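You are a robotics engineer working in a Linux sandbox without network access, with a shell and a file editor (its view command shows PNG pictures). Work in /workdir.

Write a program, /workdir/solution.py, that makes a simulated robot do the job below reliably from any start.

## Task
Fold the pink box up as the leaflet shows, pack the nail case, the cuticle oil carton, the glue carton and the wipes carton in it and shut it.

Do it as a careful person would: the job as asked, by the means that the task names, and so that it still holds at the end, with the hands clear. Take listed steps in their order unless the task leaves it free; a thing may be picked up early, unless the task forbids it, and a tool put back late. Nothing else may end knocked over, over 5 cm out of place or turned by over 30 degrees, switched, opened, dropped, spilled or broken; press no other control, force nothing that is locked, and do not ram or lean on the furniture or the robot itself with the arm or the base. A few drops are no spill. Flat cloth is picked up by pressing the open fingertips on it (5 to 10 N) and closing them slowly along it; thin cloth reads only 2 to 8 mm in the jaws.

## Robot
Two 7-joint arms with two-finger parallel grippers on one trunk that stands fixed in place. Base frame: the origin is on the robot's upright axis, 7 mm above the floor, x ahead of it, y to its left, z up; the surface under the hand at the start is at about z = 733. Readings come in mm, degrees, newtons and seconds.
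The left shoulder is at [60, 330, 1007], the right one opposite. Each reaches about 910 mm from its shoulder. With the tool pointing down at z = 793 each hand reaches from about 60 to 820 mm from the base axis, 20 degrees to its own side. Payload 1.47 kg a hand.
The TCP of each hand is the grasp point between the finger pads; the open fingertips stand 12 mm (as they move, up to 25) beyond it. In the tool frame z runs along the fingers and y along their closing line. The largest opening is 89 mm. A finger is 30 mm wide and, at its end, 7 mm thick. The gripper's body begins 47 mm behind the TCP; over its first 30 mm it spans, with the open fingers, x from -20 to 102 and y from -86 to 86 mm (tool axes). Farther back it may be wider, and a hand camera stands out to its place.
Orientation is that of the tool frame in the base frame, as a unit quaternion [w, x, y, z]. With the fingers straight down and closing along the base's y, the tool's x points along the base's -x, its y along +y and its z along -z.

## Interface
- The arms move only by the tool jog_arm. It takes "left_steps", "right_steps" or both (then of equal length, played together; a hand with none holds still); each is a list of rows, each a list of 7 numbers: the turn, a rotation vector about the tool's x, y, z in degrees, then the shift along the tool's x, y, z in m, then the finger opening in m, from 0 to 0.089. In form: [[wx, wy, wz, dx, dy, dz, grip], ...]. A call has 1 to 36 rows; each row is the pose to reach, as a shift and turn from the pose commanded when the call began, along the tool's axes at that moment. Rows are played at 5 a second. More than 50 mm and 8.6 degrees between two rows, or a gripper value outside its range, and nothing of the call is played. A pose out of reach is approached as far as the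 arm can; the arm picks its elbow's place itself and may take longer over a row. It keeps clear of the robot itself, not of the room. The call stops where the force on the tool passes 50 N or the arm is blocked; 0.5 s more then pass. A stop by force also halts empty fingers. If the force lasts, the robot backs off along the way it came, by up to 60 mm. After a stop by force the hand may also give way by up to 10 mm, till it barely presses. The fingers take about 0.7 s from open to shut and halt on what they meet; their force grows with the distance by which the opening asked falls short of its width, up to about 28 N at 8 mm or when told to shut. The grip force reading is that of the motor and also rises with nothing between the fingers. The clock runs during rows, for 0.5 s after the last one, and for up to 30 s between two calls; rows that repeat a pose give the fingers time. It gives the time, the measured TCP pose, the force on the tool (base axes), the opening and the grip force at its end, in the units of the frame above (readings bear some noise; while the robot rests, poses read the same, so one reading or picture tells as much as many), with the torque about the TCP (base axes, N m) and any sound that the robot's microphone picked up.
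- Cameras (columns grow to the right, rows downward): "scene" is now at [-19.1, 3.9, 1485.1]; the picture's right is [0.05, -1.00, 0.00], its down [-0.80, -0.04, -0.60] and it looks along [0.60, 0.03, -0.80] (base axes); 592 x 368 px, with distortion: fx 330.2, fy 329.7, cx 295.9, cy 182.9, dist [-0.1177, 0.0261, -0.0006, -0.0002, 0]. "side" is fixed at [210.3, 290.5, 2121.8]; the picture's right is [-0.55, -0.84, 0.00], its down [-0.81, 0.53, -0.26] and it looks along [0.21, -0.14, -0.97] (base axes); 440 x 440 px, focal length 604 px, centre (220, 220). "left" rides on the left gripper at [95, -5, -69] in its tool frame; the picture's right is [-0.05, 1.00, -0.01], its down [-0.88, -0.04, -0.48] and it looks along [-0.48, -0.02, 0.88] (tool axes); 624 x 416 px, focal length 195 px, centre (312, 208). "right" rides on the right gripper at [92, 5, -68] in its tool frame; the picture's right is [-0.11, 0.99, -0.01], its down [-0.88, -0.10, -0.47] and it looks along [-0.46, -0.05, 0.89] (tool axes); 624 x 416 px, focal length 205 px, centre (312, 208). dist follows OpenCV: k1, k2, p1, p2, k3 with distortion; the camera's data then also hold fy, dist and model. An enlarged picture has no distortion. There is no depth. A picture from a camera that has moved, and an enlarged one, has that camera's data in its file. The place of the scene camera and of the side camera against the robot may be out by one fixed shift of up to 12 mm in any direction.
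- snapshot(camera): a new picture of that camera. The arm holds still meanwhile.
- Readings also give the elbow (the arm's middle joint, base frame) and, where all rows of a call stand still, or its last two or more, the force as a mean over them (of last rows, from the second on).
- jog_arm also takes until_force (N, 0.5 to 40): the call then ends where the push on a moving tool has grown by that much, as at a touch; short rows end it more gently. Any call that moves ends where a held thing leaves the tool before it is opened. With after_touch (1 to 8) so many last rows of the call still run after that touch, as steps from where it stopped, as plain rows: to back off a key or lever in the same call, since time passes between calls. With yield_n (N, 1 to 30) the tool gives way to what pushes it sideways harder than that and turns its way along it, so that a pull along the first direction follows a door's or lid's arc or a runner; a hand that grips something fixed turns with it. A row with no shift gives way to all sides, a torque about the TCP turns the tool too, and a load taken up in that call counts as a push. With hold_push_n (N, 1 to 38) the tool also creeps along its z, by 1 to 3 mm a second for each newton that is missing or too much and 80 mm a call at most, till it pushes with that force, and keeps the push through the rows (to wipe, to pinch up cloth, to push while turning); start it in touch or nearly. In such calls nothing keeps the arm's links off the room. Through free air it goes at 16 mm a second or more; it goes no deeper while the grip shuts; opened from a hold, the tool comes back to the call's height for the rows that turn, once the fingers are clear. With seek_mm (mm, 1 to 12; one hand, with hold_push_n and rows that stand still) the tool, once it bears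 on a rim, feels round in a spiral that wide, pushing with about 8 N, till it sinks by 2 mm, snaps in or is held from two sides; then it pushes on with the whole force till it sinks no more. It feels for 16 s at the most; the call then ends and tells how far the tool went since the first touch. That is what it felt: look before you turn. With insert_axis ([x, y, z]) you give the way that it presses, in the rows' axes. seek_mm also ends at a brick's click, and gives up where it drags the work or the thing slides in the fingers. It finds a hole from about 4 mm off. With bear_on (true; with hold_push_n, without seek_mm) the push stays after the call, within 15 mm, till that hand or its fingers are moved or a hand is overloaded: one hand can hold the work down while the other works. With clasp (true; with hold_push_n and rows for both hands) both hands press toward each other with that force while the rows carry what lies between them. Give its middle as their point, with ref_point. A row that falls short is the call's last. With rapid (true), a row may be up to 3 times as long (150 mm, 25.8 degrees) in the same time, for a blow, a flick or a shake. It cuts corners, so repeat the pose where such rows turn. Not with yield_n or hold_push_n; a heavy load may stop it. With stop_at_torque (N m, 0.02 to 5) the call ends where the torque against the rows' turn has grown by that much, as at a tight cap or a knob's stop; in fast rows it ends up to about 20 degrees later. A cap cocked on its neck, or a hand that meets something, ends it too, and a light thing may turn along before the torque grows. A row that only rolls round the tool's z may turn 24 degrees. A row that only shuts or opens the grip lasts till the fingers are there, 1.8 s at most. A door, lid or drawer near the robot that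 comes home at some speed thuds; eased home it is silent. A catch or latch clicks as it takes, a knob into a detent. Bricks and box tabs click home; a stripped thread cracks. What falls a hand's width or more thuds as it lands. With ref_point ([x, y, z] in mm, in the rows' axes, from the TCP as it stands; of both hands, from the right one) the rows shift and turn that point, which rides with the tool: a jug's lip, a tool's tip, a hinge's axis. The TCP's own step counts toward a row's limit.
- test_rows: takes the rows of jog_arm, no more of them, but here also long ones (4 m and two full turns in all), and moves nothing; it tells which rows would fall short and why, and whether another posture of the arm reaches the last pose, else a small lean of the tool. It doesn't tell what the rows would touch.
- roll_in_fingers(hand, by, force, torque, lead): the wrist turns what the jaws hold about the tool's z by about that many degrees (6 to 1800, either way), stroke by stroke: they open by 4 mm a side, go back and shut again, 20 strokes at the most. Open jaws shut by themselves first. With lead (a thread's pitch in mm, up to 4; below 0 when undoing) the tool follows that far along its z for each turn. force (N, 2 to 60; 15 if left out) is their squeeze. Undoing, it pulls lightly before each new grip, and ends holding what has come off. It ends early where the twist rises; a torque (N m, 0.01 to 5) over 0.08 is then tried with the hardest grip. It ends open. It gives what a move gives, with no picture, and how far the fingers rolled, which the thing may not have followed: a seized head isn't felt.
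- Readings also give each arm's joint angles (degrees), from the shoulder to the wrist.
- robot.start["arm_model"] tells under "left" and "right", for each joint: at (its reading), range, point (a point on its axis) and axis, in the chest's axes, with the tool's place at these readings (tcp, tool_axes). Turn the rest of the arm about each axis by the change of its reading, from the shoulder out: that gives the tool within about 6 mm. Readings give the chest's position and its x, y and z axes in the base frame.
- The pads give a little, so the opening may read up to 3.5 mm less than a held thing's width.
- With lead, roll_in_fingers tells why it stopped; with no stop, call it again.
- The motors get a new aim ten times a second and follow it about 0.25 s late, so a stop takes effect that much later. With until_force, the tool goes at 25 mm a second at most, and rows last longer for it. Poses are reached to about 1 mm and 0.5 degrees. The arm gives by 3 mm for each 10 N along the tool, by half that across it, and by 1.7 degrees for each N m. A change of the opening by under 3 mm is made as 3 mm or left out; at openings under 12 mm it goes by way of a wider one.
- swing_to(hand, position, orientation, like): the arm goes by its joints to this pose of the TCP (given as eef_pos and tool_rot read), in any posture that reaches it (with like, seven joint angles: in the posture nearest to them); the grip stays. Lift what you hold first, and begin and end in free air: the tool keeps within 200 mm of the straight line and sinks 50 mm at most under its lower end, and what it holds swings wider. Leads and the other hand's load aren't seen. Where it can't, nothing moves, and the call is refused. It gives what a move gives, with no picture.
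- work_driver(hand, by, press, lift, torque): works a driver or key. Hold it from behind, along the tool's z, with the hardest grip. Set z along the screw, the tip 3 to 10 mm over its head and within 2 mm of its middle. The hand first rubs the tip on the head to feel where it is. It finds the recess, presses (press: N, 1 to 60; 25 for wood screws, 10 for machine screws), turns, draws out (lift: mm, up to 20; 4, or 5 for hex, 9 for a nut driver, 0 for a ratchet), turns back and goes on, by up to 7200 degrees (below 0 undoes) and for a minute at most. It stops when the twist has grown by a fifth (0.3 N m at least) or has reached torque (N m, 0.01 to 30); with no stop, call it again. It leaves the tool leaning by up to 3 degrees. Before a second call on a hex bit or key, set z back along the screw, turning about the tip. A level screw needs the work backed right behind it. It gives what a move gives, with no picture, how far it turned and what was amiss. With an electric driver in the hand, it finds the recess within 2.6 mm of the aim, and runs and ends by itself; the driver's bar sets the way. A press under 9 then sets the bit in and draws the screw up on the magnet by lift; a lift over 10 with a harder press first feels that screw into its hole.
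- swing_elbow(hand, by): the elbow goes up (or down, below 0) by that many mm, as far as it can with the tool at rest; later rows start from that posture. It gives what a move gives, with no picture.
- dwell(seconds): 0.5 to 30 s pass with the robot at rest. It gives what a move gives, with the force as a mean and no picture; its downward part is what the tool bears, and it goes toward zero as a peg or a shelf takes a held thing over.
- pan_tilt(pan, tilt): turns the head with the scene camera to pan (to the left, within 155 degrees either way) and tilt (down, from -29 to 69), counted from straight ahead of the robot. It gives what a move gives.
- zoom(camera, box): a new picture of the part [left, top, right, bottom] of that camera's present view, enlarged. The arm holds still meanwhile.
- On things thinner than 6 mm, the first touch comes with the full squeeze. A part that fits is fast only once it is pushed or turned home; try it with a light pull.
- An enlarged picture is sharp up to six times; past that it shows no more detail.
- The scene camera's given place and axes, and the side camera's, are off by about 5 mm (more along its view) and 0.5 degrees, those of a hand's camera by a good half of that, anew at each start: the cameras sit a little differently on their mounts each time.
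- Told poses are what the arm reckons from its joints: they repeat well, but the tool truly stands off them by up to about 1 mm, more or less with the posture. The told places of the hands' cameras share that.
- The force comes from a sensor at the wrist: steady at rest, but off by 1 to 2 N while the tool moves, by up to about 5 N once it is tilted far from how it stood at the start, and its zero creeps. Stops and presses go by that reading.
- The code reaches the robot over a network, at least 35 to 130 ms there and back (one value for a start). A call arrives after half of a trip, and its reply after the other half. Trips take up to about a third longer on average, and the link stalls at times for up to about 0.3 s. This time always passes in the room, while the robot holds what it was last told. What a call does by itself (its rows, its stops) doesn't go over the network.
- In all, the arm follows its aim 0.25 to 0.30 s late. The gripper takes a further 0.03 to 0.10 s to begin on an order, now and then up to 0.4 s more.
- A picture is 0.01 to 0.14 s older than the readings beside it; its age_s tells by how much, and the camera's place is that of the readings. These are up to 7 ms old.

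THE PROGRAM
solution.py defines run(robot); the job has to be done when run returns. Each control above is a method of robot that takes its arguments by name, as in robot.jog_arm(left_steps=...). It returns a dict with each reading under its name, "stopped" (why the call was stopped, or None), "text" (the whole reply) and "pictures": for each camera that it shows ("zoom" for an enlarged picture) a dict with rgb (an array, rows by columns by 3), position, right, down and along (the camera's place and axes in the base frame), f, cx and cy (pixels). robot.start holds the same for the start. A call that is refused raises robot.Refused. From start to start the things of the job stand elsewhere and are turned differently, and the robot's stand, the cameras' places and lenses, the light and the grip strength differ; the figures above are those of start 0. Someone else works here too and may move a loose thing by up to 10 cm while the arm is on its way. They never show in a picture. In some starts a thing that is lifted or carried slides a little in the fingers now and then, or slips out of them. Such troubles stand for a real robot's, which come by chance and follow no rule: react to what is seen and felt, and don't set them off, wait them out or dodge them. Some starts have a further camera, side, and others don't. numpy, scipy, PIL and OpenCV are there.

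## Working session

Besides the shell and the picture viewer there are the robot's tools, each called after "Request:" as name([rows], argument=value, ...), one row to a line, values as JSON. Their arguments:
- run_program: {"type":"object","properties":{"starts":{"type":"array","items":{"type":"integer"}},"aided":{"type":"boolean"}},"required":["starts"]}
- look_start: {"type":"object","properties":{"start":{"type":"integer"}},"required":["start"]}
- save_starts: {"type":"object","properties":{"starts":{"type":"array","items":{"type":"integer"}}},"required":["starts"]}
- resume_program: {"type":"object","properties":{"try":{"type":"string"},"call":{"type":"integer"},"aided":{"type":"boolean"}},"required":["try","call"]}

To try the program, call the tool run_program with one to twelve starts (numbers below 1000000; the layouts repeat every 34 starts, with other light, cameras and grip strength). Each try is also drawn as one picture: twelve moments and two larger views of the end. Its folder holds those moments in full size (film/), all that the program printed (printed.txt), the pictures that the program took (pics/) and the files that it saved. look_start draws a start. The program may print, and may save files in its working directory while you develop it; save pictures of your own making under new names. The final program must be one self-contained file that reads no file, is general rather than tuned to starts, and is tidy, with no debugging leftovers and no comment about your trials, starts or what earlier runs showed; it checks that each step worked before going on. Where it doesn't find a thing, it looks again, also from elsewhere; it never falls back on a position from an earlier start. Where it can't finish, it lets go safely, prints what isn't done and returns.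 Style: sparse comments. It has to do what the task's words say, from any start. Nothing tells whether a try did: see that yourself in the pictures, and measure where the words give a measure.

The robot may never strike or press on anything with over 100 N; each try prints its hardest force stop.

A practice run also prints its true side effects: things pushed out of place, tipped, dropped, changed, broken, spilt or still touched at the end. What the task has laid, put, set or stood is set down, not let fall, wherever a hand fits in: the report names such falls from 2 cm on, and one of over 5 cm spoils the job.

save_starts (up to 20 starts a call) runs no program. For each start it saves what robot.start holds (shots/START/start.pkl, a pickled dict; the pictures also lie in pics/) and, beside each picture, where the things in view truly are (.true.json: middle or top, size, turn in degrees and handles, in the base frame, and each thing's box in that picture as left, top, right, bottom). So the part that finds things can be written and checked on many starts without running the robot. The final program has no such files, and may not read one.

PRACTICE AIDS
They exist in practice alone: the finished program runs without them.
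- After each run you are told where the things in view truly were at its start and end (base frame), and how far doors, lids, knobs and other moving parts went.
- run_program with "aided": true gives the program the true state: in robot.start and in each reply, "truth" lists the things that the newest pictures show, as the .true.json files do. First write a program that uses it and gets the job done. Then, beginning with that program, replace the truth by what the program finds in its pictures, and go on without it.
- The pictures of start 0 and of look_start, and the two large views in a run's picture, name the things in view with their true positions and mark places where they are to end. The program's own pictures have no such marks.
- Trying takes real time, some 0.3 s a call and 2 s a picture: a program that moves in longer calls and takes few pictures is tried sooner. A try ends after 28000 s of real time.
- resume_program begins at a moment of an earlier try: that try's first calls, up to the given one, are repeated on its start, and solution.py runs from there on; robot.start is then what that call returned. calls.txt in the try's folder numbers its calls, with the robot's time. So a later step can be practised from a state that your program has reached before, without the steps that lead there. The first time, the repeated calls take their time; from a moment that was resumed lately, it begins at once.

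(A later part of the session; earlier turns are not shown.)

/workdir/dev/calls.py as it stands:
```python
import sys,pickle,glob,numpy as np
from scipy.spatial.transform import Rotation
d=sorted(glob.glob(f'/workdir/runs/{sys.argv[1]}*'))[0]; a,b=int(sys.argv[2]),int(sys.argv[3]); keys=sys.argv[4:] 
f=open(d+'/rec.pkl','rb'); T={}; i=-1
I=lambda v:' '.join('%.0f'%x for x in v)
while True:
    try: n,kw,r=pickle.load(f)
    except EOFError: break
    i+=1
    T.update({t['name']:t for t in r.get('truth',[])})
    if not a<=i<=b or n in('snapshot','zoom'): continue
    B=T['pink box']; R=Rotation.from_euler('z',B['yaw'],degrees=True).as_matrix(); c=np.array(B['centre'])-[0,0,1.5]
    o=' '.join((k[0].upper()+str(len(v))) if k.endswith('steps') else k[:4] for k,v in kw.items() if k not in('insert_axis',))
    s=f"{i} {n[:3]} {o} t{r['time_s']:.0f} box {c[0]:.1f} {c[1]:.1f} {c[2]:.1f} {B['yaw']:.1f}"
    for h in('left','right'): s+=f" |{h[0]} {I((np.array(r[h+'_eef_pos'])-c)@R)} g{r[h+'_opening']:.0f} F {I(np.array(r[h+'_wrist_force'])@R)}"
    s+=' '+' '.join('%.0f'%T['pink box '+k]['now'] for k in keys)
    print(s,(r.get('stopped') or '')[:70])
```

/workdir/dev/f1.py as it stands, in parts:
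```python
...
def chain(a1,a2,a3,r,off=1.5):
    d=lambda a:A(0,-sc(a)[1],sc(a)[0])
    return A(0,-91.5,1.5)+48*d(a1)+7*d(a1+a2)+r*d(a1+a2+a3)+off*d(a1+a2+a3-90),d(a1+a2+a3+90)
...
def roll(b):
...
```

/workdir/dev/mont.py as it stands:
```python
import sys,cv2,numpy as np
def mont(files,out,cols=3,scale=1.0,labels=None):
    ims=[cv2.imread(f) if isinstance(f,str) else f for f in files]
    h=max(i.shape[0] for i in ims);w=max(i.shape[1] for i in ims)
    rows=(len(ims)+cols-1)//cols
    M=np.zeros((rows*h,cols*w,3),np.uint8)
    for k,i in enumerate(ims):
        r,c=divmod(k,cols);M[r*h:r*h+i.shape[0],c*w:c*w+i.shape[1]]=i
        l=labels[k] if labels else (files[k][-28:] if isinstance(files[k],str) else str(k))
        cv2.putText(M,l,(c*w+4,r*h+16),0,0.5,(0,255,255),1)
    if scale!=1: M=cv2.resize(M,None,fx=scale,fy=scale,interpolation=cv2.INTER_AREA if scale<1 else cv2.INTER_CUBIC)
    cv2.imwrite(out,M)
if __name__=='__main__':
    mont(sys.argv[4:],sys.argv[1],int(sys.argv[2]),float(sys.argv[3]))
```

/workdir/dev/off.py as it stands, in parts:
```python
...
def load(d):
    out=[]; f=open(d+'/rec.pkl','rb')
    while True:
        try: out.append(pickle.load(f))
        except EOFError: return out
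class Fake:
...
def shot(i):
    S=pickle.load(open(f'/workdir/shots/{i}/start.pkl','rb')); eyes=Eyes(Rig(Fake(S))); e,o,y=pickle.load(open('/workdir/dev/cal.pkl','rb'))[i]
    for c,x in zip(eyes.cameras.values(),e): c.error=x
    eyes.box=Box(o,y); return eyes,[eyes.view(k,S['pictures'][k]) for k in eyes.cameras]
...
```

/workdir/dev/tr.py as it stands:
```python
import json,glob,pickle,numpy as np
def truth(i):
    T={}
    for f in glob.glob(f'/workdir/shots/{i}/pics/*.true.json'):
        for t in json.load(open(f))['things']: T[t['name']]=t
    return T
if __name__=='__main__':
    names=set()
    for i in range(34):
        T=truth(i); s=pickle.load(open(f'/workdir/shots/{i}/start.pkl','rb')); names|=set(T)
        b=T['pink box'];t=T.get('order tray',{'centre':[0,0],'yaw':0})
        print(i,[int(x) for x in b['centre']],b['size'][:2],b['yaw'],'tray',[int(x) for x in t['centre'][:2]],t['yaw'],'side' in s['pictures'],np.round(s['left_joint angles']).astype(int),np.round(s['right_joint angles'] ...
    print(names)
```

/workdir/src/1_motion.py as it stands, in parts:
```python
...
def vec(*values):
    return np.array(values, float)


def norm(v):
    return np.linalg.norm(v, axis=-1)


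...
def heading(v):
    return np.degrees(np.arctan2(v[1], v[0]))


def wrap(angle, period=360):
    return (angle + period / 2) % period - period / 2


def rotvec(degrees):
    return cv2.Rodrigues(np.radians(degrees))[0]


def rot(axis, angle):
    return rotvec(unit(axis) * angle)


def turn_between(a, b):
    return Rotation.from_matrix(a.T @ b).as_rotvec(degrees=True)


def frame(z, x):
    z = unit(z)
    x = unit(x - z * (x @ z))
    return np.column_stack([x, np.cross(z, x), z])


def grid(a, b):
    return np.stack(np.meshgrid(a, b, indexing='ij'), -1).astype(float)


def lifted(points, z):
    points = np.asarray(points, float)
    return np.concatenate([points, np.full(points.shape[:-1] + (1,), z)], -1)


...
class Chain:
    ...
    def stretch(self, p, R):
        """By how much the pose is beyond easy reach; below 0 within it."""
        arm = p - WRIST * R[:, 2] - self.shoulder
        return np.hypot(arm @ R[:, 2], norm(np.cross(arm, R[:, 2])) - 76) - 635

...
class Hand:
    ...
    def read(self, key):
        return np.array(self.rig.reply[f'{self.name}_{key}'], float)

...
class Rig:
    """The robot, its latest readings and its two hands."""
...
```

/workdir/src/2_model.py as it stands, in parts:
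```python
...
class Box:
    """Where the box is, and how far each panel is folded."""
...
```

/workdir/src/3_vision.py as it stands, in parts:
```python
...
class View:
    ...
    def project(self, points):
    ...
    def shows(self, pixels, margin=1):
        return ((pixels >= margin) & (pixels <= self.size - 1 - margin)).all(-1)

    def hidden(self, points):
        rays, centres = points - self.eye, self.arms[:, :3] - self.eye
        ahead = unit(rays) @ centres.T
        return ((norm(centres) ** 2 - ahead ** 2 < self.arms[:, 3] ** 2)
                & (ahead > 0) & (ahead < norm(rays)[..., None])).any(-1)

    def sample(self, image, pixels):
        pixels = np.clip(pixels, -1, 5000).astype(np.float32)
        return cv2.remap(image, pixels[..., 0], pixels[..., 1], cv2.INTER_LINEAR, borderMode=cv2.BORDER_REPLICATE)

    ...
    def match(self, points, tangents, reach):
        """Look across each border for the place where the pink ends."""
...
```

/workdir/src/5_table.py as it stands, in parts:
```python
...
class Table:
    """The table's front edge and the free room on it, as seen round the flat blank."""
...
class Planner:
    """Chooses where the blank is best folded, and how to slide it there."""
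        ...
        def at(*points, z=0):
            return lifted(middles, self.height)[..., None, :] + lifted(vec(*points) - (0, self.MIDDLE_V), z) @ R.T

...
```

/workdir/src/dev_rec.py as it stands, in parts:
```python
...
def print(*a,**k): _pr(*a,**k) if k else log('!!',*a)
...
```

View /workdir/v/a.png

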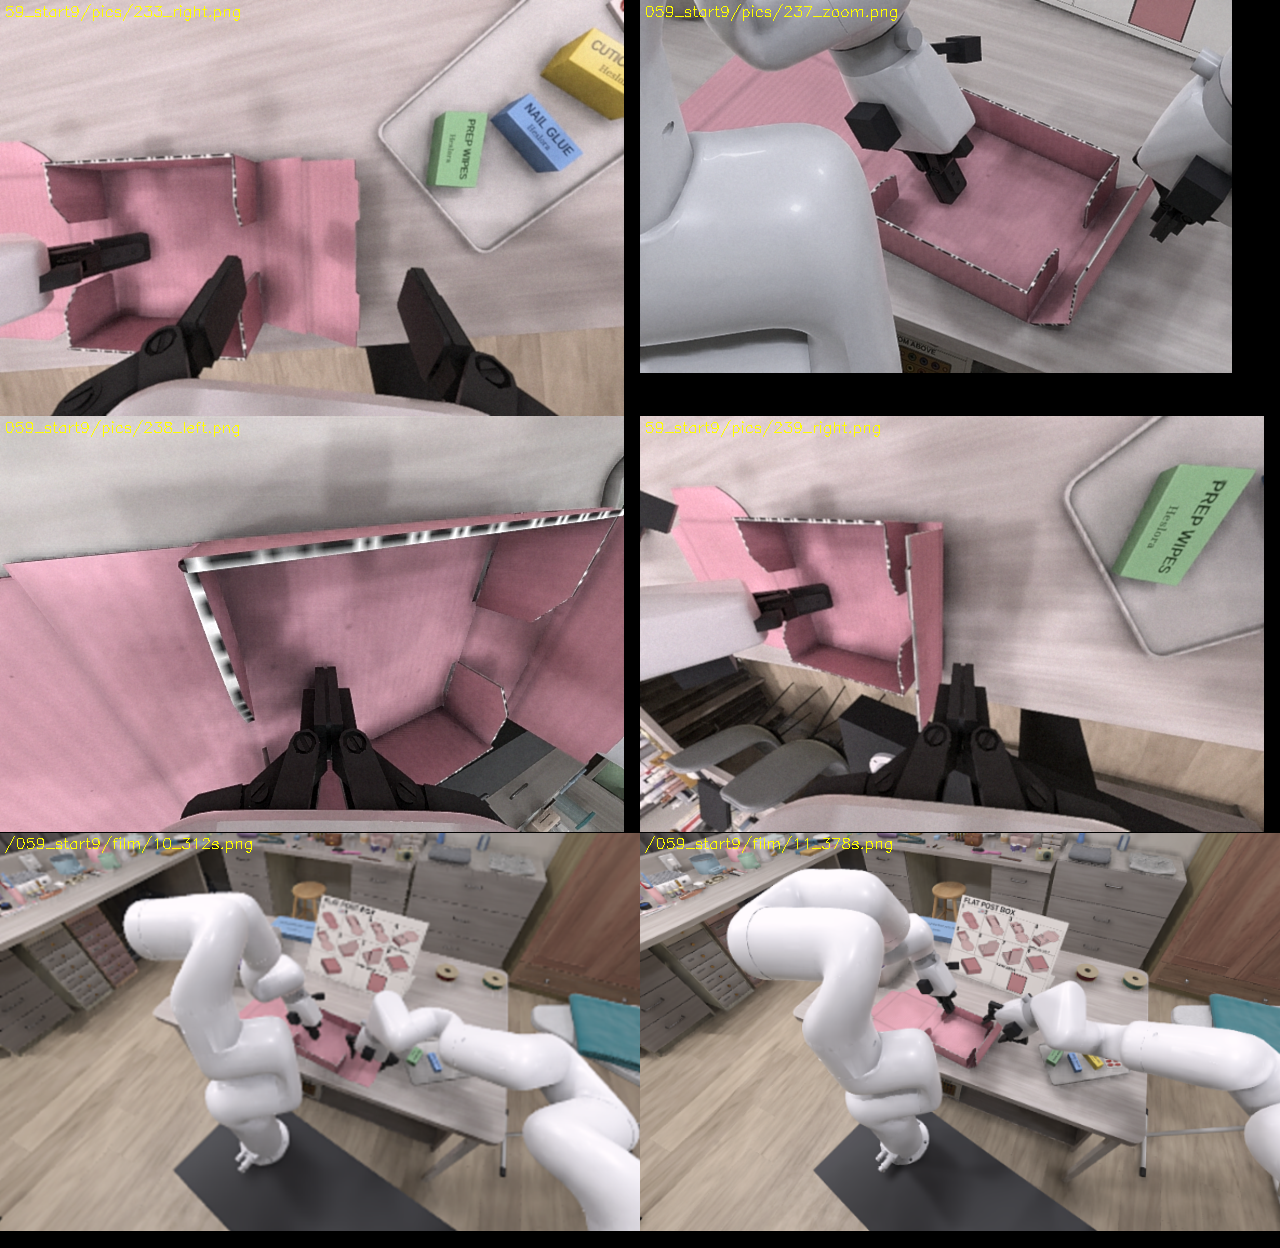

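```bash
cd /workdir && python3 dev/calls.py 059_start27 75 92 'left side'; echo; python3 dev/calls.py 059_start27 101 114 'left side'; echo; python3 dev/calls.py 059_start27 142 153 'right side'; echo; python3 dev/calls.py 059_start27 231 261 'front wall' | cut -c1-120
```

```text
75 jog R13 t98 box 534.0 178.0 749.5 1.0 |l -92 112 120 g88 F -0 -0 0 |r 0 -33 25 g0 F -1 -2 29 0 
76 jog R3 hold bear t99 box 534.0 178.0 749.5 1.0 |l -92 112 120 g88 F -0 -0 0 |r 0 -33 25 g0 F -4 -5 36 0 
77 jog L3 t100 box 534.0 178.0 749.5 1.0 |l -98 37 75 g88 F 0 -0 0 |r 0 -33 25 g0 F -4 -4 35 0 
78 jog L5 t102 box 534.0 178.0 749.5 1.0 |l -98 37 20 g88 F -0 -0 -0 |r 0 -33 25 g0 F -4 -4 36 0 
79 jog L3 t103 box 534.0 178.0 749.5 1.0 |l -98 37 16 g89 F -0 -0 2 |r 0 -33 25 g0 F -4 -5 35 0 
80 jog L3 t104 box 534.0 178.0 749.5 1.0 |l -91 37 15 g89 F -3 0 5 |r 0 -33 25 g0 F -4 -4 35 0 
81 jog L2 t105 box 534.0 178.0 749.5 1.0 |l -90 36 15 g89 F -9 1 5 |r 0 -33 25 g0 F -4 -4 35 -0 
82 jog L2 t106 box 536.0 178.0 749.5 0.0 |l -91 35 14 g89 F -13 2 3 |r 0 -33 26 g0 F -2 -3 34 -0 
83 jog L1 t107 box 538.0 178.0 749.5 0.0 |l -91 35 14 g89 F -15 3 5 |r -1 -33 26 g0 F -0 -3 33 -0 
84 jog L1 t108 box 539.0 178.0 749.5 0.0 |l -90 36 15 g89 F -14 3 1 |r -1 -33 26 g0 F 0 -3 33 0 
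85 jog L1 t109 box 540.0 178.0 749.5 0.0 |l -90 36 15 g89 F -14 3 2 |r -1 -34 26 g0 F 1 -4 34 -0 
86 jog L1 t109 box 540.0 178.0 749.5 0.0 |l -89 36 14 g89 F -16 4 3 |r -1 -34 26 g0 F 2 -3 34 -0 
87 jog R6 t111 box 551.0 175.0 749.5 0.0 |l -90 36 18 g89 F 0 0 0 |r -14 -28 34 g0 F -0 1 -0 -0 
88 jog L7 t114 box 551.0 175.0 749.5 0.0 |l -92 36 139 g88 F -0 -0 0 |r -14 -28 35 g0 F -0 1 -0 -0 
89 jog R7 t116 box 551.0 175.0 749.5 0.0 |l -92 36 139 g88 F -0 0 -0 |r -14 -48 140 g0 F -0 0 -0 -0 
90 jog L3 t117 box 551.0 175.0 749.5 0.0 |l -110 112 119 g88 F -0 0 0 |r -14 -48 139 g0 F -0 1 -0 -0 
91 jog R4 t119 box 551.0 175.0 749.5 0.0 |l -109 112 119 g88 F -0 -0 0 |r -17 -31 54 g0 F -0 1 -0 -0 

101 jog R13 t125 box 552.0 176.0 749.5 0.0 |l -111 110 120 g88 F -0 -0 0 |r -1 -35 26 g0 F -2 -3 32 0 
102 jog R3 hold bear t126 box 552.0 176.0 749.5 0.0 |l -111 110 120 g88 F -0 -0 0 |r -1 -35 26 g0 F -3 -4 35 0 
103 jog L3 t127 box 552.0 176.0 749.5 0.0 |l -97 35 75 g88 F -0 -0 -0 |r -1 -35 26 g0 F -3 -4 34 0 
104 jog L5 t129 box 552.0 176.0 749.5 0.0 |l -98 35 19 g88 F 0 -0 0 |r -1 -35 26 g0 F -4 -4 35 0 
105 jog L3 t130 box 552.0 176.0 749.5 0.0 |l -98 35 16 g89 F -1 0 4 |r -1 -35 26 g0 F -3 -4 34 0 
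106 jog L3 t131 box 552.0 176.0 749.5 0.0 |l -91 35 15 g89 F -4 1 6 |r -1 -35 26 g0 F -3 -4 35 0 
107 jog L2 t132 box 552.0 176.0 749.5 0.0 |l -90 35 15 g89 F -10 1 5 |r -1 -35 26 g0 F -3 -4 34 -0 
108 jog L2 t133 box 554.0 175.0 749.5 -1.0 |l -90 35 14 g89 F -15 3 6 |r -1 -34 26 g0 F -1 -4 34 -0 
109 jog L2 t134 box 556.0 175.0 749.5 -1.0 |l -90 35 14 g89 F -15 4 3 |r -2 -35 26 g0 F -0 -3 34 -0 
110 jog L1 t135 box 557.0 175.0 749.5 -1.0 |l -91 35 14 g89 F -17 3 4 |r -2 -35 26 g0 F 1 -3 34 -0 
111 jog L22 t140 box 561.0 174.0 749.5 -2.0 |l -75 36 50 g89 F -10 1 4 |r -3 -35 26 g0 F 2 -4 35 46 
112 jog L9 t142 box 561.0 174.0 749.5 -2.0 |l -99 34 21 g88 F -0 0 -0 |r -3 -35 26 g0 F 2 -3 35 19 
113 jog L29 t149 box 561.0 175.0 749.5 -2.0 |l -20 35 34 g88 F -0 0 0 |r -3 -35 26 g0 F 2 -4 35 19 
114 jog L2 t150 box 561.0 175.0 749.5 -2.0 |l -20 35 36 g89 F 0 -0 -0 |r -3 -35 26 g0 F 2 -4 35 19 

142 jog L4 t201 box 558.0 176.0 749.5 -2.0 |l 96 34 75 g88 F -0 -0 0 |r -1 -35 26 g0 F -2 -2 34 0 
143 jog L5 t204 box 558.0 176.0 749.5 -2.0 |l 95 35 18 g88 F 0 -0 0 |r -1 -35 26 g0 F -1 -2 34 0 
144 jog L3 t205 box 558.0 176.0 749.5 -2.0 |l 97 35 15 g89 F -0 0 3 |r -1 -35 26 g0 F -1 -2 34 0 
145 jog L3 t206 box 558.0 176.0 749.5 -2.0 |l 91 35 15 g89 F 2 -0 3 |r -1 -35 26 g0 F -2 -2 34 0 
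146 jog L2 t207 box 558.0 176.0 749.5 -2.0 |l 90 35 15 g89 F 10 -0 2 |r -1 -35 26 g0 F -2 -2 34 0 
147 jog L2 t208 box 556.0 176.0 749.5 -2.0 |l 90 36 14 g89 F 13 1 2 |r 0 -35 25 g0 F -3 -3 35 0 
148 jog L1 t209 box 556.0 176.0 749.5 -2.0 |l 90 35 14 g89 F 15 1 4 |r -0 -35 25 g0 F -3 -3 35 -0 
149 jog L1 t210 box 556.0 176.0 749.5 -2.0 |l 90 35 14 g89 F 15 1 4 |r -0 -35 25 g0 F -3 -3 35 -0 
150 jog L1 t210 box 555.0 176.0 749.5 -2.0 |l 90 36 14 g89 F 15 1 2 |r 0 -35 26 g0 F -4 -5 36 -0 
151 jog L22 t215 box 553.0 177.0 749.5 -1.0 |l 74 35 50 g89 F 13 1 8 |r 1 -35 26 g0 F -6 -4 36 48 
152 jog L10 t218 box 553.0 177.0 749.5 -1.0 |l 97 34 17 g88 F -0 -0 -0 |r 1 -35 26 g0 F -5 -4 36 20 
153 jog L29 t224 box 554.0 177.0 749.5 -1.0 |l 10 34 32 g88 F 0 0 -0 |r -0 -35 26 g0 F -5 -4 35 20 

231 jog L11 t373 box 555.0 179.0 749.5 -1.0 |l -2 52 26 g0 F -1 1 27 |r 13 -190 110 g0 F -0 0 -0 0 
232 jog L3 hold bear t374 box 555.0 179.0 749.5 -1.0 |l -2 52 25 g0 F -4 1 33 |r 13 -190 111 g0 F -0 0 -0 0 
233 jog R5 t376 box 555.0 179.0 749.5 -1.0 |l -1 52 25 g0 F -4 1 33 |r -5 -152 78 g88 F 0 0 0 0 
234 jog R5 t377 box 555.0 179.0 749.5 -1.0 |l -1 52 25 g0 F -4 1 33 |r -5 -147 23 g89 F 1 -0 2 0 
235 jog R3 t378 box 555.0 179.0 749.5 -1.0 |l -1 52 25 g0 F -3 1 33 |r -5 -146 22 g89 F -3 -4 9 0 
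236 jog R3 t380 box 555.0 179.0 749.5 -1.0 |l -1 52 25 g0 F -4 1 33 |r -3 -141 22 g89 F -0 -4 7 -0 
237 jog R2 t381 box 555.0 179.0 749.5 -1.0 |l -1 52 25 g0 F -4 1 33 |r -4 -137 23 g89 F 1 -2 4 -0 
238 jog R2 t382 box 555.0 179.0 749.5 -1.0 |l -1 52 25 g0 F -4 1 33 |r -5 -132 23 g89 F 1 -2 4 -0 
239 jog R2 t383 box 555.0 179.0 749.5 -1.0 |l -1 52 25 g0 F -4 1 33 |r -6 -128 23 g89 F 0 -2 4 -0 
240 jog R2 t384 box 555.0 179.0 749.5 -1.0 |l -1 52 25 g0 F -3 1 33 |r -8 -124 23 g89 F 1 -2 3 -0 
241 jog R2 t385 box 555.0 179.0 749.5 -1.0 |l -1 52 25 g0 F -3 1 33 |r -9 -121 22 g89 F 0 -2 5 -0 
242 jog R2 t386 box 555.0 179.0 749.5 -1.0 |l -1 52 25 g0 F -3 1 33 |r -10 -116 23 g89 F 1 -1 3 -0 
243 jog L5 t387 box 555.0 179.0 749.5 -1.0 |l -0 52 35 g0 F -0 0 -0 |r -10 -116 23 g89 F 0 -1 4 -0 
244 jog L6 t389 box 555.0 179.0 749.5 -1.0 |l -1 66 140 g0 F 0 0 0 |r -10 -116 23 g89 F 1 -1 3 -0 
245 jog R7 t391 box 555.0 179.0 749.5 -1.0 |l -0 66 140 g0 F -0 -0 -0 |r -10 -121 138 g88 F 0 0 -0 -0 
246 jog R2 t392 box 555.0 179.0 749.5 -1.0 |l -0 66 140 g0 F -0 -0 -0 |r 15 -189 108 g88 F 0 0 0 -0 
247 jog L4 t394 box 555.0 179.0 749.5 -1.0 |l -2 52 57 g0 F -0 0 -0 |r 15 -190 108 g88 F -0 0 0 -0 
251 jog L11 t397 box 555.0 179.0 749.5 -1.0 |l -2 52 26 g0 F -1 1 27 |r 15 -190 108 g88 F -0 0 0 0 
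252 jog L3 hold bear t398 box 555.0 179.0 749.5 -1.0 |l -2 52 25 g0 F -4 2 34 |r 15 -190 108 g88 F -0 0 0 0 
253 jog R5 t400 box 555.0 179.0 749.5 -1.0 |l -2 52 25 g0 F -5 2 35 |r -3 -155 73 g88 F -0 -1 0 0 
254 jog R5 t401 box 555.0 179.0 749.5 -1.0 |l -2 52 25 g0 F -4 2 33 |r -3 -155 16 g88 F -0 0 0 0 
255 jog R3 t402 box 555.0 179.0 749.5 -1.0 |l -2 52 25 g0 F -4 2 33 |r -3 -154 16 g89 F -2 -2 7 0 
256 jog R3 t404 box 555.0 179.0 749.5 -1.0 |l -2 52 25 g0 F -4 2 33 |r -1 -149 16 g89 F -0 -3 6 0 
257 jog R2 t404 box 555.0 179.0 749.5 -1.0 |l -2 52 25 g0 F -4 2 33 |r -1 -148 16 g89 F -1 -6 4 0 
258 jog R1 t405 box 555.0 179.0 749.5 -1.0 |l -2 52 25 g0 F -4 2 33 |r -1 -148 16 g89 F -1 -8 3 0 
259 jog R19 t410 box 555.0 179.0 749.5 -1.0 |l -2 52 25 g0 F -4 2 33 |r 2 -147 26 g89 F -2 -7 0 3 
260 jog R17 t414 box 555.0 179.0 749.5 -1.0 |l -1 53 25 g0 F -2 2 33 |r 2 -95 93 g89 F 0 -3 1 34 
261 jog R6 t416 box 555.0 179.0 749.5 -1.0 |l -1 53 26 g0 F -3 2 34 |r 3 -159 106 g88 F 1 0 -0 13 
```

```bash
cd /workdir && cat > dev/aimchk.py <<'E'
import sys
exec(open('/workdir/dev/off.py').read())
rec=load(sorted(glob.glob(f'/workdir/runs/{sys.argv[1]}*'))[0])
P=lambda r,h:(vec(*r[h+'_eef_pos']),Rotation.from_quat(np.roll(r[h+'_tool_rot'],-1)).as_matrix())
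cmd={h:P(rec[0][2],h) for h in('left','right')}; last={h:(0,0) for h in cmd}
for i,(n,kw,r) in enumerate(rec):
    if 'left_eef_pos' not in r or n in('snapshot','zoom'): continue
    for h in cmd:
        if h+'_steps' in kw:
            w=vec(*kw[h+'_steps'][-1]); p,R=cmd[h]; cmd[h]=(p+R@w[3:6]*1000,R@rotvec(w[:3]))
            p,R=P(r,h); e=(norm(p-cmd[h][0]),norm(turn_between(R,cmd[h][1]))); F=norm(vec(*r[h+'_wrist_force']))
            ex=[l for l in r['text'].split('\n') if not re.match('(time_s|left_|right_|chest|head|stops so|(left|right) joints allow)',l)]
            if F<2 and (e[0]>2.2 or e[1]>1.2) or (ex and 'changed by as' not in ex[0]): print(i,h,'%.1f %.1f F%.0f'%(*e,F),[x[:230] for x in ex])
            if r['stopped'] or F<2 and (e[0]>2.2 or e[1]>1.2): cmd[h]=P(r,h)
        if n=='swing_to' and kw['hand']==h: cmd[h]=P(r,h)
E
python3 dev/aimchk.py 059_start27
```

```text
21 left 11.6 0.3 F0 ["stopped in row 9 (left hand): the force on the tool changed by as much as was asked; the commanded pose now lies on the row's line, as far along as the tool got"]
29 right 2.4 0.7 F2 []
87 right 4.8 0.4 F1 []
122 right 3.4 0.3 F1 []
162 right 2.3 0.1 F1 []
200 right 3.1 0.2 F1 []
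226 right 2.0 5.2 F1 ['right hand out of reach, approached as far as the arm can: row 7 (row 7: the arm would meet the other arm; short by 2.0 mm and 5.0 degrees)']
243 left 4.3 0.2 F0 []
276 right 0.5 0.3 F0 ['heard: click, click']
```

```bash
cd /workdir && python3 dev/aimchk.py 059_start9 | cut -c1-200; tail -3 runs/059_start27/calls.txt | cut -c1-200; nproc; grep -n "def wait\|def unhold\|def hold\|def lidpt" -A7 dev/lib.py dev/f1.py dev/f2.py | cut -c1-220; cat runs/057_start16/log.txt | cut -c1-170 | head -60
```

```text
21 left 10.4 0.3 F1 ["stopped in row 10 (left hand): the force on the tool changed by as much as was asked; the commanded pose now lies on the row's line, as far along as the tool got"]
64 right 3.1 0.6 F1 []
102 right 3.5 0.3 F1 []
140 right 3.2 0.2 F2 []
166 right 1.6 2.7 F0 []
182 left 2.4 0.4 F1 []
202 right 3.0 0.5 F1 []
206 right 2.3 0.3 F1 []
207 right 48.0 38.5 F8 ['stopped in row 16 (left hand): the force on the tool passed its limit at 50 N (the readings are from after the stop); the commanded pose is now the measured one']
208 left 16.0 1.0 F1 []
211 right 5.1 0.3 F2 []
278 451.6 s zoom
279 451.7 s snapshot
280 451.8 s snapshot
2
dev/f1.py:2:def hold(b,h,P,R,F,up=70):
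dev/f1.py-3-    p=P-low(R)
dev/f1.py-4-    b.mv(h,(p+Z*up,R,0)); b.mv(h,(p+Z*8,),step=15); b.mv(h,(p,),step=3)
dev/f1.py-5-    b.grip_at=p; push(b,h,F)
dev/f1.py-6-def push(b,h,F):
dev/f1.py-7-    b.press=comp(b,h)@F; b.mv(h,(b.grip_at+b.press,),step=5)
dev/f1.py-8-    b.mv(h,(),(),(),hold_push_n=float(-F[2]),bear_on=True,insert_axis=list(map(float,b.cmd[h][1].T@-Z))); b.state(f'hold {b.pos(h)-b.grip_at}',[h])
dev/f1.py:9:def unhold(b,h,up=80):
dev/f1.py-10-    b.cmd[h][0]=b.cmd[h][0]+b.press; p=b.cmd[h][0]-b.press*1.1; b.mv(h,(p,),(p+Z*10,),step=8); b.sync(h); b.mv(h,(b.cmd[h][0]+Z*up,),step=20)
dev/f1.py-11-def lift(b,h,H,o,L,xdir,N=13,T=5,top=50,clear=60):
dev/f1.py-12-    """H on the hinge at table level"""
dev/f1.py-13-    R=frame(-Z-0.065*o,xdir); e=R@A(0,44.4*np.sign(R[:,1]@o),tip(88.8))
dev/f1.py-14-    E=H+o*L
dev/f1.py-15-    b.mv(h,(E+o*6+Z*clear-e,R,89)); land(b,h,E+o*6-e); C=comp(b,h); z0=(b.pos(h)+e)[2]
dev/f1.py-16-    b.mv(h,(b.cmd[h][0]-o*8,),step=3)
--
dev/f1.py:38:def wait(b,ts,h='left'):
dev/f1.py-39-    for t in ts:
dev/f1.py-40-        b.last=b.r.dwell(seconds=t); b.eat(b.last); b.state(f' +{t}',[h])
dev/f1.py-41-def side(b,s,over=152):
dev/f1.py-42-    h='left'; c,Rb=true_box(b); o=Rb@X*s; L=48.5
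dev/f1.py-43-    R,e,H=lift(b,h,c+Rb@A(s*86.5,35,0),o,L,Rb@Y,clear=65)
dev/f1.py-44-    c,Rb=true_box(b); H=c+Rb@A(s*86.5,35,0)
dev/f1.py-45-    sweep(b,h,H,o,L,e,[*range(15,over,8),over],T=5); b.state('over',[h])
--
dev/f2.py:1:def lidpt(a1,a2,s,w=0):
dev/f2.py-2-    d=lambda a:A(0,sc(a)[1],sc(a)[0])
dev/f2.py-3-    return A(0,91.5,1.5)+48*d(a1)+s*d(a1+a2)+w*d(a1+a2+90)
dev/f2.py-4-def shut(b,S,a0=6):
dev/f2.py-5-    c,Rb=true_box(b); W=lambda *p:c+Rb@A(*p); h='left'; U=X*-15
dev/f2.py-6-    def pose(a,s,lean,bw=90):
dev/f2.py-7-        R=Rb@rot(X,-lean)@frame(-Z,X); a1=min(a,bw)
dev/f2.py-8-        return W(*(lidpt(a1,a-a1,s,-1.5)+U))-R@A(0,-44.4,tip(88.8)),R,89
at wing g30.0 lF[ 0.4  0.5 -0.2] | 537 103 735 5 0 LS=90 RS=90 LB=92 RB=92 FW=89 WT=84 IW=95 BW=76
pinched g3.1 lF[-0.9  0.9  0.2] | 537 103 735 5 0 BW=79
turned g3.1 lF[2.4 1.5 0.4] | 537 103 735 5 0 BW=80 RW=98
back g2.7 lF[0.3 1.6 1. ] | 537 103 735 5 0 RW=50
opened g50.4 lF[1.9 0.8 0.6] | 537 103 735 5 0 BW=75 RW=57
slid g50.4 lF[ 9.6  1.  -3.6] | 534 105 735 7 0 BW=77 RW=48
round g40.3 lF[0.5 0.3 0. ] | 534 105 735 7 0 
100 g33.6 lF[3.9 1.2 0. ] | 534 105 735 7 0 RW=90
  stopped: row 7 (left hand): the held thing left the tool; the comman
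over g14.5 lF[ 3.2  0.8 -1.2] | 534 105 735 7 0 LID=5 RW=155
 +3 lF[ 3.3  0.8 -1.3] | 534 105 735 7 0 
open g50.0 lF[ 0.5  0.2 -0.3] | 534 105 735 7 0 RW=89
at wing g30.4 lF[ 0.   0.4 -0.3] | 535 106 735 7 0 
pinched g2.7 lF[-0.4  0.7  0.1] | 535 106 735 7 0 BW=79
turned g3.1 lF[ 1.2  1.  -1.6] | 535 106 735 7 0 LID=2 LW=97
back g2.7 lF[ 1.   0.9 -0.9] | 535 106 735 7 0 LW=49
opened g50.4 lF[-2.1  0.  -0.4] | 535 106 735 7 0 BW=75 LW=54
slid g50.4 lF[-9.6 -0.7  0.6] | 537 107 735 6 0 BW=76 LW=48
round g40.3 lF[0.  0.3 0.1] | 537 107 735 6 0 
100 g33.2 lF[-2.5  0.2  0. ] | 537 107 735 6 0 LW=88
over g13.2 lF[-7.4 -0.2  1.2] | 537 107 735 5 0 LID=6 LW=156
 +3 lF[-6.7 -0.1  1. ] | 537 107 735 5 0 
open g50.0 lF[ 0.7  0.4 -0.5] | 537 107 735 5 0 LW=90
pinched g2.7 lF[0.4 0.5 0.5] rF[ 0.2  2.5 33.7] | 537 107 735 5 0 BW=36 LID=-0
turned g3.1 lF[3.3 0.8 0.7] rF[-0.1  2.  34.2] | 537 107 735 5 0 BW=34 LID=1 FL=104
off g24.8 lF[ 0.3  0.1 -0.2] rF[ 0.5  2.7 33.3] | 537 107 735 5 0 RF=90 FL=54
 +3 lF[ 0.3  0.1 -0.1] | 537 107 735 6 0 
```

```bash
cd /workdir && python3 - <<'E'
exec(open('/workdir/dev/off.py').read())
ims=[]
for i in (0,3,10,12,19,30):
    eyes,V=shot(i); T=truth(i)
    if i==0: print({k:{a:b for a,b in v.items() if a not in('name','box')} for k,v in T.items() if 'pink' not in k})
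    c=vec(*T['nail case']['centre'])
    for v in (V[0],V[2]):
        p=v.project(c); sc=v.data['f']/((c-v.eye)@v.axes[:,2]); h=75*sc
        M=np.float32([[100/h,0,100-p[0]*100/h],[0,100/h,100-p[1]*100/h]])
        ims.append(cv2.warpAffine(v.data['rgb'][...,::-1].copy(),M,(200,200),flags=cv2.INTER_CUBIC))
mont(ims,'/workdir/v/a.png',6,1)
E
ls runs/00[1-4]*/pics | head -40
```

```text
{'nail case': {'centre': [621.0, -285.0, 745.0], 'size': [48.0, 70.0, 17.0], 'yaw': 5.0, 'tilt': 0, 'foot_top_z': [737.0, 754.0]}, 'cuticle oil carton': {'centre': [614.0, -214.0, 748.0], 'size': [67.0, 24.0, 23.0], 'yaw': -174.0, 'tilt': 0, 'foot_top_z': [737.0, 760.0]}, 'glue carton': {'centre': [634.0, -155.0, 747.0], 'size': [67.0, 22.0, 19.0], 'yaw': -172.0, 'tilt': 0, 'foot_top_z': [737.0, 756.0]}, 'wipes carton': {'centre': [600.0, -100.0, 747.0], 'size': [65.0, 34.0, 19.0], 'yaw': -77.0, 'tilt': 0, 'foot_top_z': [737.0, 757.0]}, 'order tray': {'centre': [623.0, -189.0, 738.0], 'size': [278.0, 148.0, 9.0], 'yaw': 94.0, 'tilt': 0, 'foot_top_z': [733.0, 742.0]}}
runs/003_start0/pics:
000_left.json
000_left.png
000_right.json
000_right.png
000_scene.json
000_scene.png
000_side.json
000_side.png
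004_scene.json
004_scene.png
005_zoom.json
005_zoom.png
006_zoom.json
006_zoom.png
007_zoom.json
007_zoom.png
008_zoom.json
008_zoom.png
009_zoom.json
009_zoom.png
010_zoom.json
010_zoom.png

runs/004_start0/pics:
000_left.json
000_left.png
000_right.json
000_right.png
000_scene.json
000_scene.png
000_side.json
000_side.png
002_left.json
002_left.png
003_zoom.json
003_zoom.png
004_zoom.json
004_zoom.png
007_left.json
```

View /workdir/v/a.png

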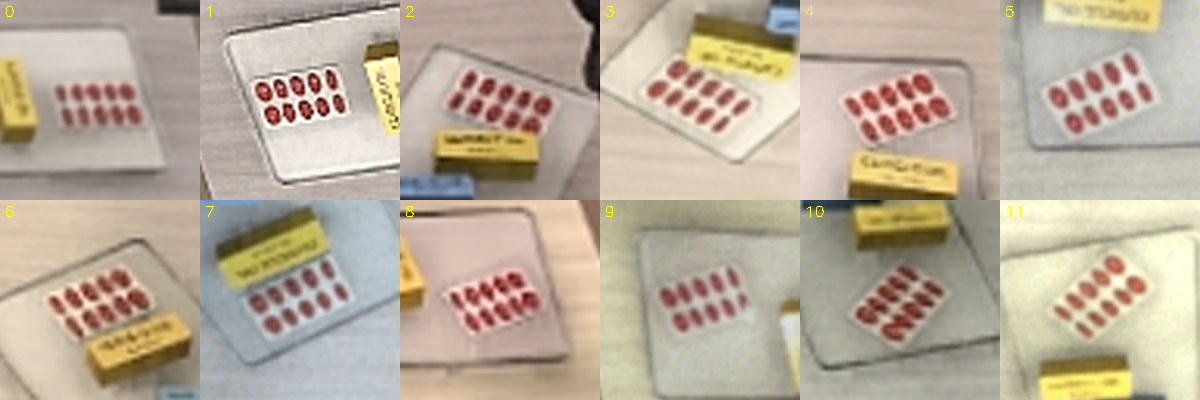

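```bash
cd /workdir && python3 - <<'E'
exec(open('/workdir/dev/off.py').read())
N=['nail case','cuticle oil carton','glue carton','wipes carton']
for i in range(34):
    S=pickle.load(open(f'/workdir/shots/{i}/start.pkl','rb')); rig=Rig(Fake(S)); T=truth(i); out=[]
    for n in N:
        t=T[n]; c=vec(*t['centre']); yaw=t['yaw']+90*(n=='nail case'); x=rot(Z,yaw)@X; p=c+20*Z; R=frame(-Z,x)
        st=[h.chain.stretch(p,R) for h in rig.hands]
        if st[1]>-5:
            h=rig.hands[int(np.argmin(st))]
            best=min(((abs(a)+4*abs(b),a,b) for a in range(-45,46,3) for b in range(-20,21) for Rr in [R@rot(Y,a)@rot(X,b)] if h.chain.stretch(c-20*Rr[:,2],Rr)<0))
            out.append(f"{n[:4]} L{st[0]:.0f} R{st[1]:.0f} rad{abs(wrap(heading(p-h.chain.shoulder)-yaw,180)):.0f} pitch{best[1]} roll{best[2]} len{max(t['size']):.0f}")
    if out: print(i,out)
E
```

```text
4 ['wipe L65 R38 rad50 pitch-15 roll0 len64']
16 ['glue L185 R15 rad76 pitch3 roll3 len61', 'wipe L213 R66 rad49 pitch27 roll0 len58']
17 ['nail L216 R14 rad21 pitch6 roll0 len75']
18 ['nail L68 R39 rad32 pitch-12 roll0 len76']
24 ['wipe L-67 R5 rad8 pitch0 roll0 len64']
25 ['nail L-22 R29 rad66 pitch0 roll0 len80']
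33 ['nail L42 R43 rad39 pitch-15 roll0 len75']
```

```bash
cd /workdir && cat > dev/plans.py <<'E'
exec(open('/workdir/dev/off.py').read())
out={}
for i in range(34):
    eyes,V=shot(i); tb=Table(V,eyes.box); pl=Planner(eyes.rig,tb,eyes.box); b=eyes.box if pl.gain<5 or not pl.path else pl.path[-1]
    out[i]=(b.origin,b.yaw)
pickle.dump(out,open('/workdir/dev/plans.pkl','wb'))
E
time python3 dev/plans.py; python3 - <<'E'
exec(open('/workdir/dev/off.py').read())
N=['nail case','cuticle oil carton','glue carton','wipes carton']; PL=pickle.load(open('/workdir/dev/plans.pkl','rb')); R=frame(-Z,X)
for i in range(34):
    S=pickle.load(open(f'/workdir/shots/{i}/start.pkl','rb')); rig=Rig(Fake(S)); T=truth(i); b=Box(*PL[i])
    print(i,'%d %d %d'%(*b.origin[:2],b.yaw),*[f"{h.name[0]} box {h.chain.stretch(b.at(0,0,30),R):.0f} it "+' '.join('%.0f'%h.chain.stretch(vec(*T[n]['centre'])+20*Z,R) for n in N) for h in rig.hands if rig.right.chain.stretch(b.at(0,0,30),R)>-50])
E
```

```text
0 576 190 5 l box -175 it 121 66 41 -21 r box 23 it -148 -145 -111 -124
1 422 74 -20
2 560 230 0 l box -201 it -15 16 70 71 r box 40 it -53 -91 -86 -145
3 543 70 -5
4 490 270 0 l box -277 it -79 -46 21 65 r box 27 it -157 -90 -14 38
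5 586 160 5 l box -157 it 88 101 80 105 r box 9 it -242 -174 -143 -87
6 469 13 -7
7 617 194 20 l box -137 it 114 -20 52 -65 r box 55 it -106 -162 -106 -153
8 446 281 -10 l box -322 it -173 -92 -39 5 r box 12 it -212 -182 -175 -125
9 406 380 5 l box -360 it -30 -96 -156 -197 r box 80 it -50 -68 -80 -52
10 503 260 -5 l box -262 it -19 -77 -126 -166 r box 27 it -114 -184 -223 -276
11 543 151 10 l box -195 it 15 94 151 220 r box -28 it -156 -121 -85 -77
12 543 270 -5 l box -224 it -22 -47 -56 -60 r box 60 it -75 -134 -198 -257
13 593 181 10 l box -157 it 68 13 42 -7 r box 29 it -28 -166 -101 -215
14 416 111 -10
15 560 160 0 l box -183 it 89 -39 25 -96 r box -11 it -271 -308 -272 -287
16 566 160 5 l box -176 it 184 201 185 213 r box -6 it -75 -15 15 66
17 496 151 -10
18 526 271 -10 l box -241 it 68 8 -39 -78 r box 50 it 39 -16 -63 -139
19 593 161 10 l box -151 it 79 45 -6 -55 r box 15 it -284 -236 -227 -214
20 513 231 10 l box -246 it -16 7 -23 -12 r box 11 it -224 -144 -111 -54
21 416 291 -10 l box -353 it -57 -118 -95 -109 r box 5 it -50 -115 -187 -249
22 440 390 0 l box -326 it -44 -106 -169 -243 r box 103 it -82 -97 -118 -157
23 476 281 -10 l box -292 it -177 -42 -121 -9 r box 29 it -245 -138 -195 -70
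24 496 321 -10 l box -275 it 60 -6 -35 -67 r box 73 it -21 -34 -26 5
25 516 301 -10 l box -254 it -22 -34 -75 -86 r box 68 it 29 -41 -103 -182
26 493 260 -5 l box -272 it -125 -104 -72 -4 r box 21 it -281 -200 -142 -87
27 486 161 -10
28 533 221 10 l box -225 it -80 -43 -52 23 r box 16 it -148 -247 -186 -242
29 432 294 -20 l box -337 it 23 -61 -122 -176 r box 16 it -75 -150 -165 -159
30 523 100 -5
31 560 160 0 l box -183 it 64 104 102 131 r box -11 it -23 -113 -63 -143
32 510 260 0 l box -256 it 12 -58 -87 -133 r box 31 it -31 -102 -137 -196
33 476 230 5 l box -282 it 42 -15 -25 -49 r box -12 it 43 -44 -102 -178
real	1m4.648s
user	1m3.140s
sys	0m1.324s
```

```bash
cd /workdir && python3 - <<'E'
exec(open('/workdir/dev/off.py').read())
N=['nail case','cuticle oil carton','glue carton','wipes carton']
def tints(c):
    r,g,b=np.moveaxis(c,-1,0); m=c.max(-1)+0.1
    return np.stack([r-np.maximum(g,b),np.minimum(r,g)-b,b-np.maximum(r,g*0+r),g-np.maximum(r,b)],-1)/m[...,None]
D={}
for i in range(34):
    eyes,V=shot(i); T=truth(i)
    for v in (V[0],V[2]):
        for k,n in enumerate(N+['pink box','order tray']):
            t=T[n]; c=vec(*t['centre']); R=rot(Z,t['yaw']); h=vec(*t['size'])/2; G=grid(np.linspace(-.75,.75,15),np.linspace(-.6,.6,15))
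            faces={'top':c+lifted(G,1 if k else 0)*h@R.T}
            if 0<k<4:
                e=(v.eye-c)@R; ax=int(abs(e[1])>abs(e[0])); Q=lifted(G*(1,.5),np.sign(e[ax]))[...,[2,0,1] if ax==0 else [0,2,1]]
                if abs(e[ax])>.4*e[2]: faces['side']=c+Q*h@R.T
            for f,P in faces.items():
                px=v.project(P)
                if not v.shows(px).all() or v.hidden(P).any(): continue
                col=v.sample(v.colour,px).reshape(-1,3); tt=tints(col)
                j=np.argsort(tt[:,k if k<4 else 0])[int(len(tt)*(.9 if k==0 else .6 if k<5 else .5))]
                D.setdefault((n,f),[]).append(np.r_[tt[j],col[j]])
np.set_printoptions(precision=2)
for k,v in D.items(): print(k,len(v),*[np.percentile(v,p,axis=0) for p in(3,50,97)],sep='\n   ')
E
```

```text
Traceback (most recent call last):
  File "<stdin>", line 11, in <module>
KeyError: 'order tray'
```

```bash
cd /workdir && cat > dev/col.py <<'E'
exec(open('/workdir/dev/off.py').read())
N=['nail case','cuticle oil carton','glue carton','wipes carton']
def tints(c):
    r,g,b=np.moveaxis(c,-1,0); m=c.max(-1)+0.1
    return np.stack([r-np.maximum(g,b),np.minimum(r,g)-b,b-r,g-np.maximum(r,b)],-1)/m[...,None]
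D={}
for i in range(34):
    eyes,V=shot(i); T=truth(i)
    for v in (V[0],V[2]):
        for k,n in enumerate(N+['pink box','order tray']):
            if n not in T: continue
            t=T[n]; c=vec(*t['centre']); R=rot(Z,t['yaw']); h=vec(*t['size'])/2; G=grid(np.linspace(-.75,.75,15),np.linspace(-.6,.6,15))
            faces={'top':c+lifted(G,1 if k else 0)*h@R.T}
            if 0<k<4:
                e=(v.eye-c)@R; ax=int(abs(e[1])>abs(e[0])); Q=lifted(G*(1,.5),np.sign(e[ax]))[...,[2,0,1] if ax==0 else [0,2,1]]
                if abs(e[ax])>.4*e[2]: faces['side']=c+Q*h@R.T
            for f,P in faces.items():
                px=v.project(P)
                if not v.shows(px).all() or v.hidden(P).any(): continue
                col=v.sample(v.colour,px).reshape(-1,3); tt=tints(col)
                j=np.argsort(tt[:,k if k<4 else 0])[int(len(tt)*(.9 if k==0 else .6 if k<5 else .5))]
                D.setdefault((n,f),[]).append(np.r_[tt[j],col[j]])
for k,v in D.items(): print(k,len(v),*[' '.join('%d'%x for x in 100*np.percentile(v,p,axis=0)) for p in(3,50,97)],sep=' | ')
E
python3 dev/col.py
```

```text
('nail case', 'top') | 59 | 18 -9 -40 -45 60 35 39 | 28 -1 -28 -30 78 50 51 | 40 3 -18 -20 95 66 69
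('cuticle oil carton', 'top') | 64 | -2 24 -51 -9 83 76 37 | 5 37 -43 -5 106 100 55 | 9 45 -24 2 122 122 81
('cuticle oil carton', 'side') | 64 | 5 24 -52 -14 37 37 17 | 9 34 -44 -9 59 52 27 | 14 42 -29 -5 80 73 39
('glue carton', 'top') | 66 | -41 -41 27 -24 48 64 83 | -36 -36 36 -20 66 84 105 | -27 -27 41 -15 82 105 133
('glue carton', 'side') | 66 | -37 -37 17 -22 24 30 37 | -28 -28 28 -15 35 45 54 | -17 -17 37 -9 49 58 73
('wipes carton', 'top') | 64 | -25 -7 0 1 59 77 62 | -21 -3 3 17 75 98 79 | -10 0 7 22 115 129 128
('wipes carton', 'side') | 57 | -23 -5 -15 0 28 35 28 | -17 0 0 14 39 52 40 | -2 14 5 21 75 79 61
('pink box', 'top') | 53 | 3 -12 -16 -24 94 70 81 | 12 -8 -12 -20 114 90 99 | 16 -2 -3 -11 133 107 115
('order tray', 'top') | 37 | -7 -7 0 -7 75 78 77 | -3 -3 3 0 94 96 98 | -1 0 7 1 116 119 119
```

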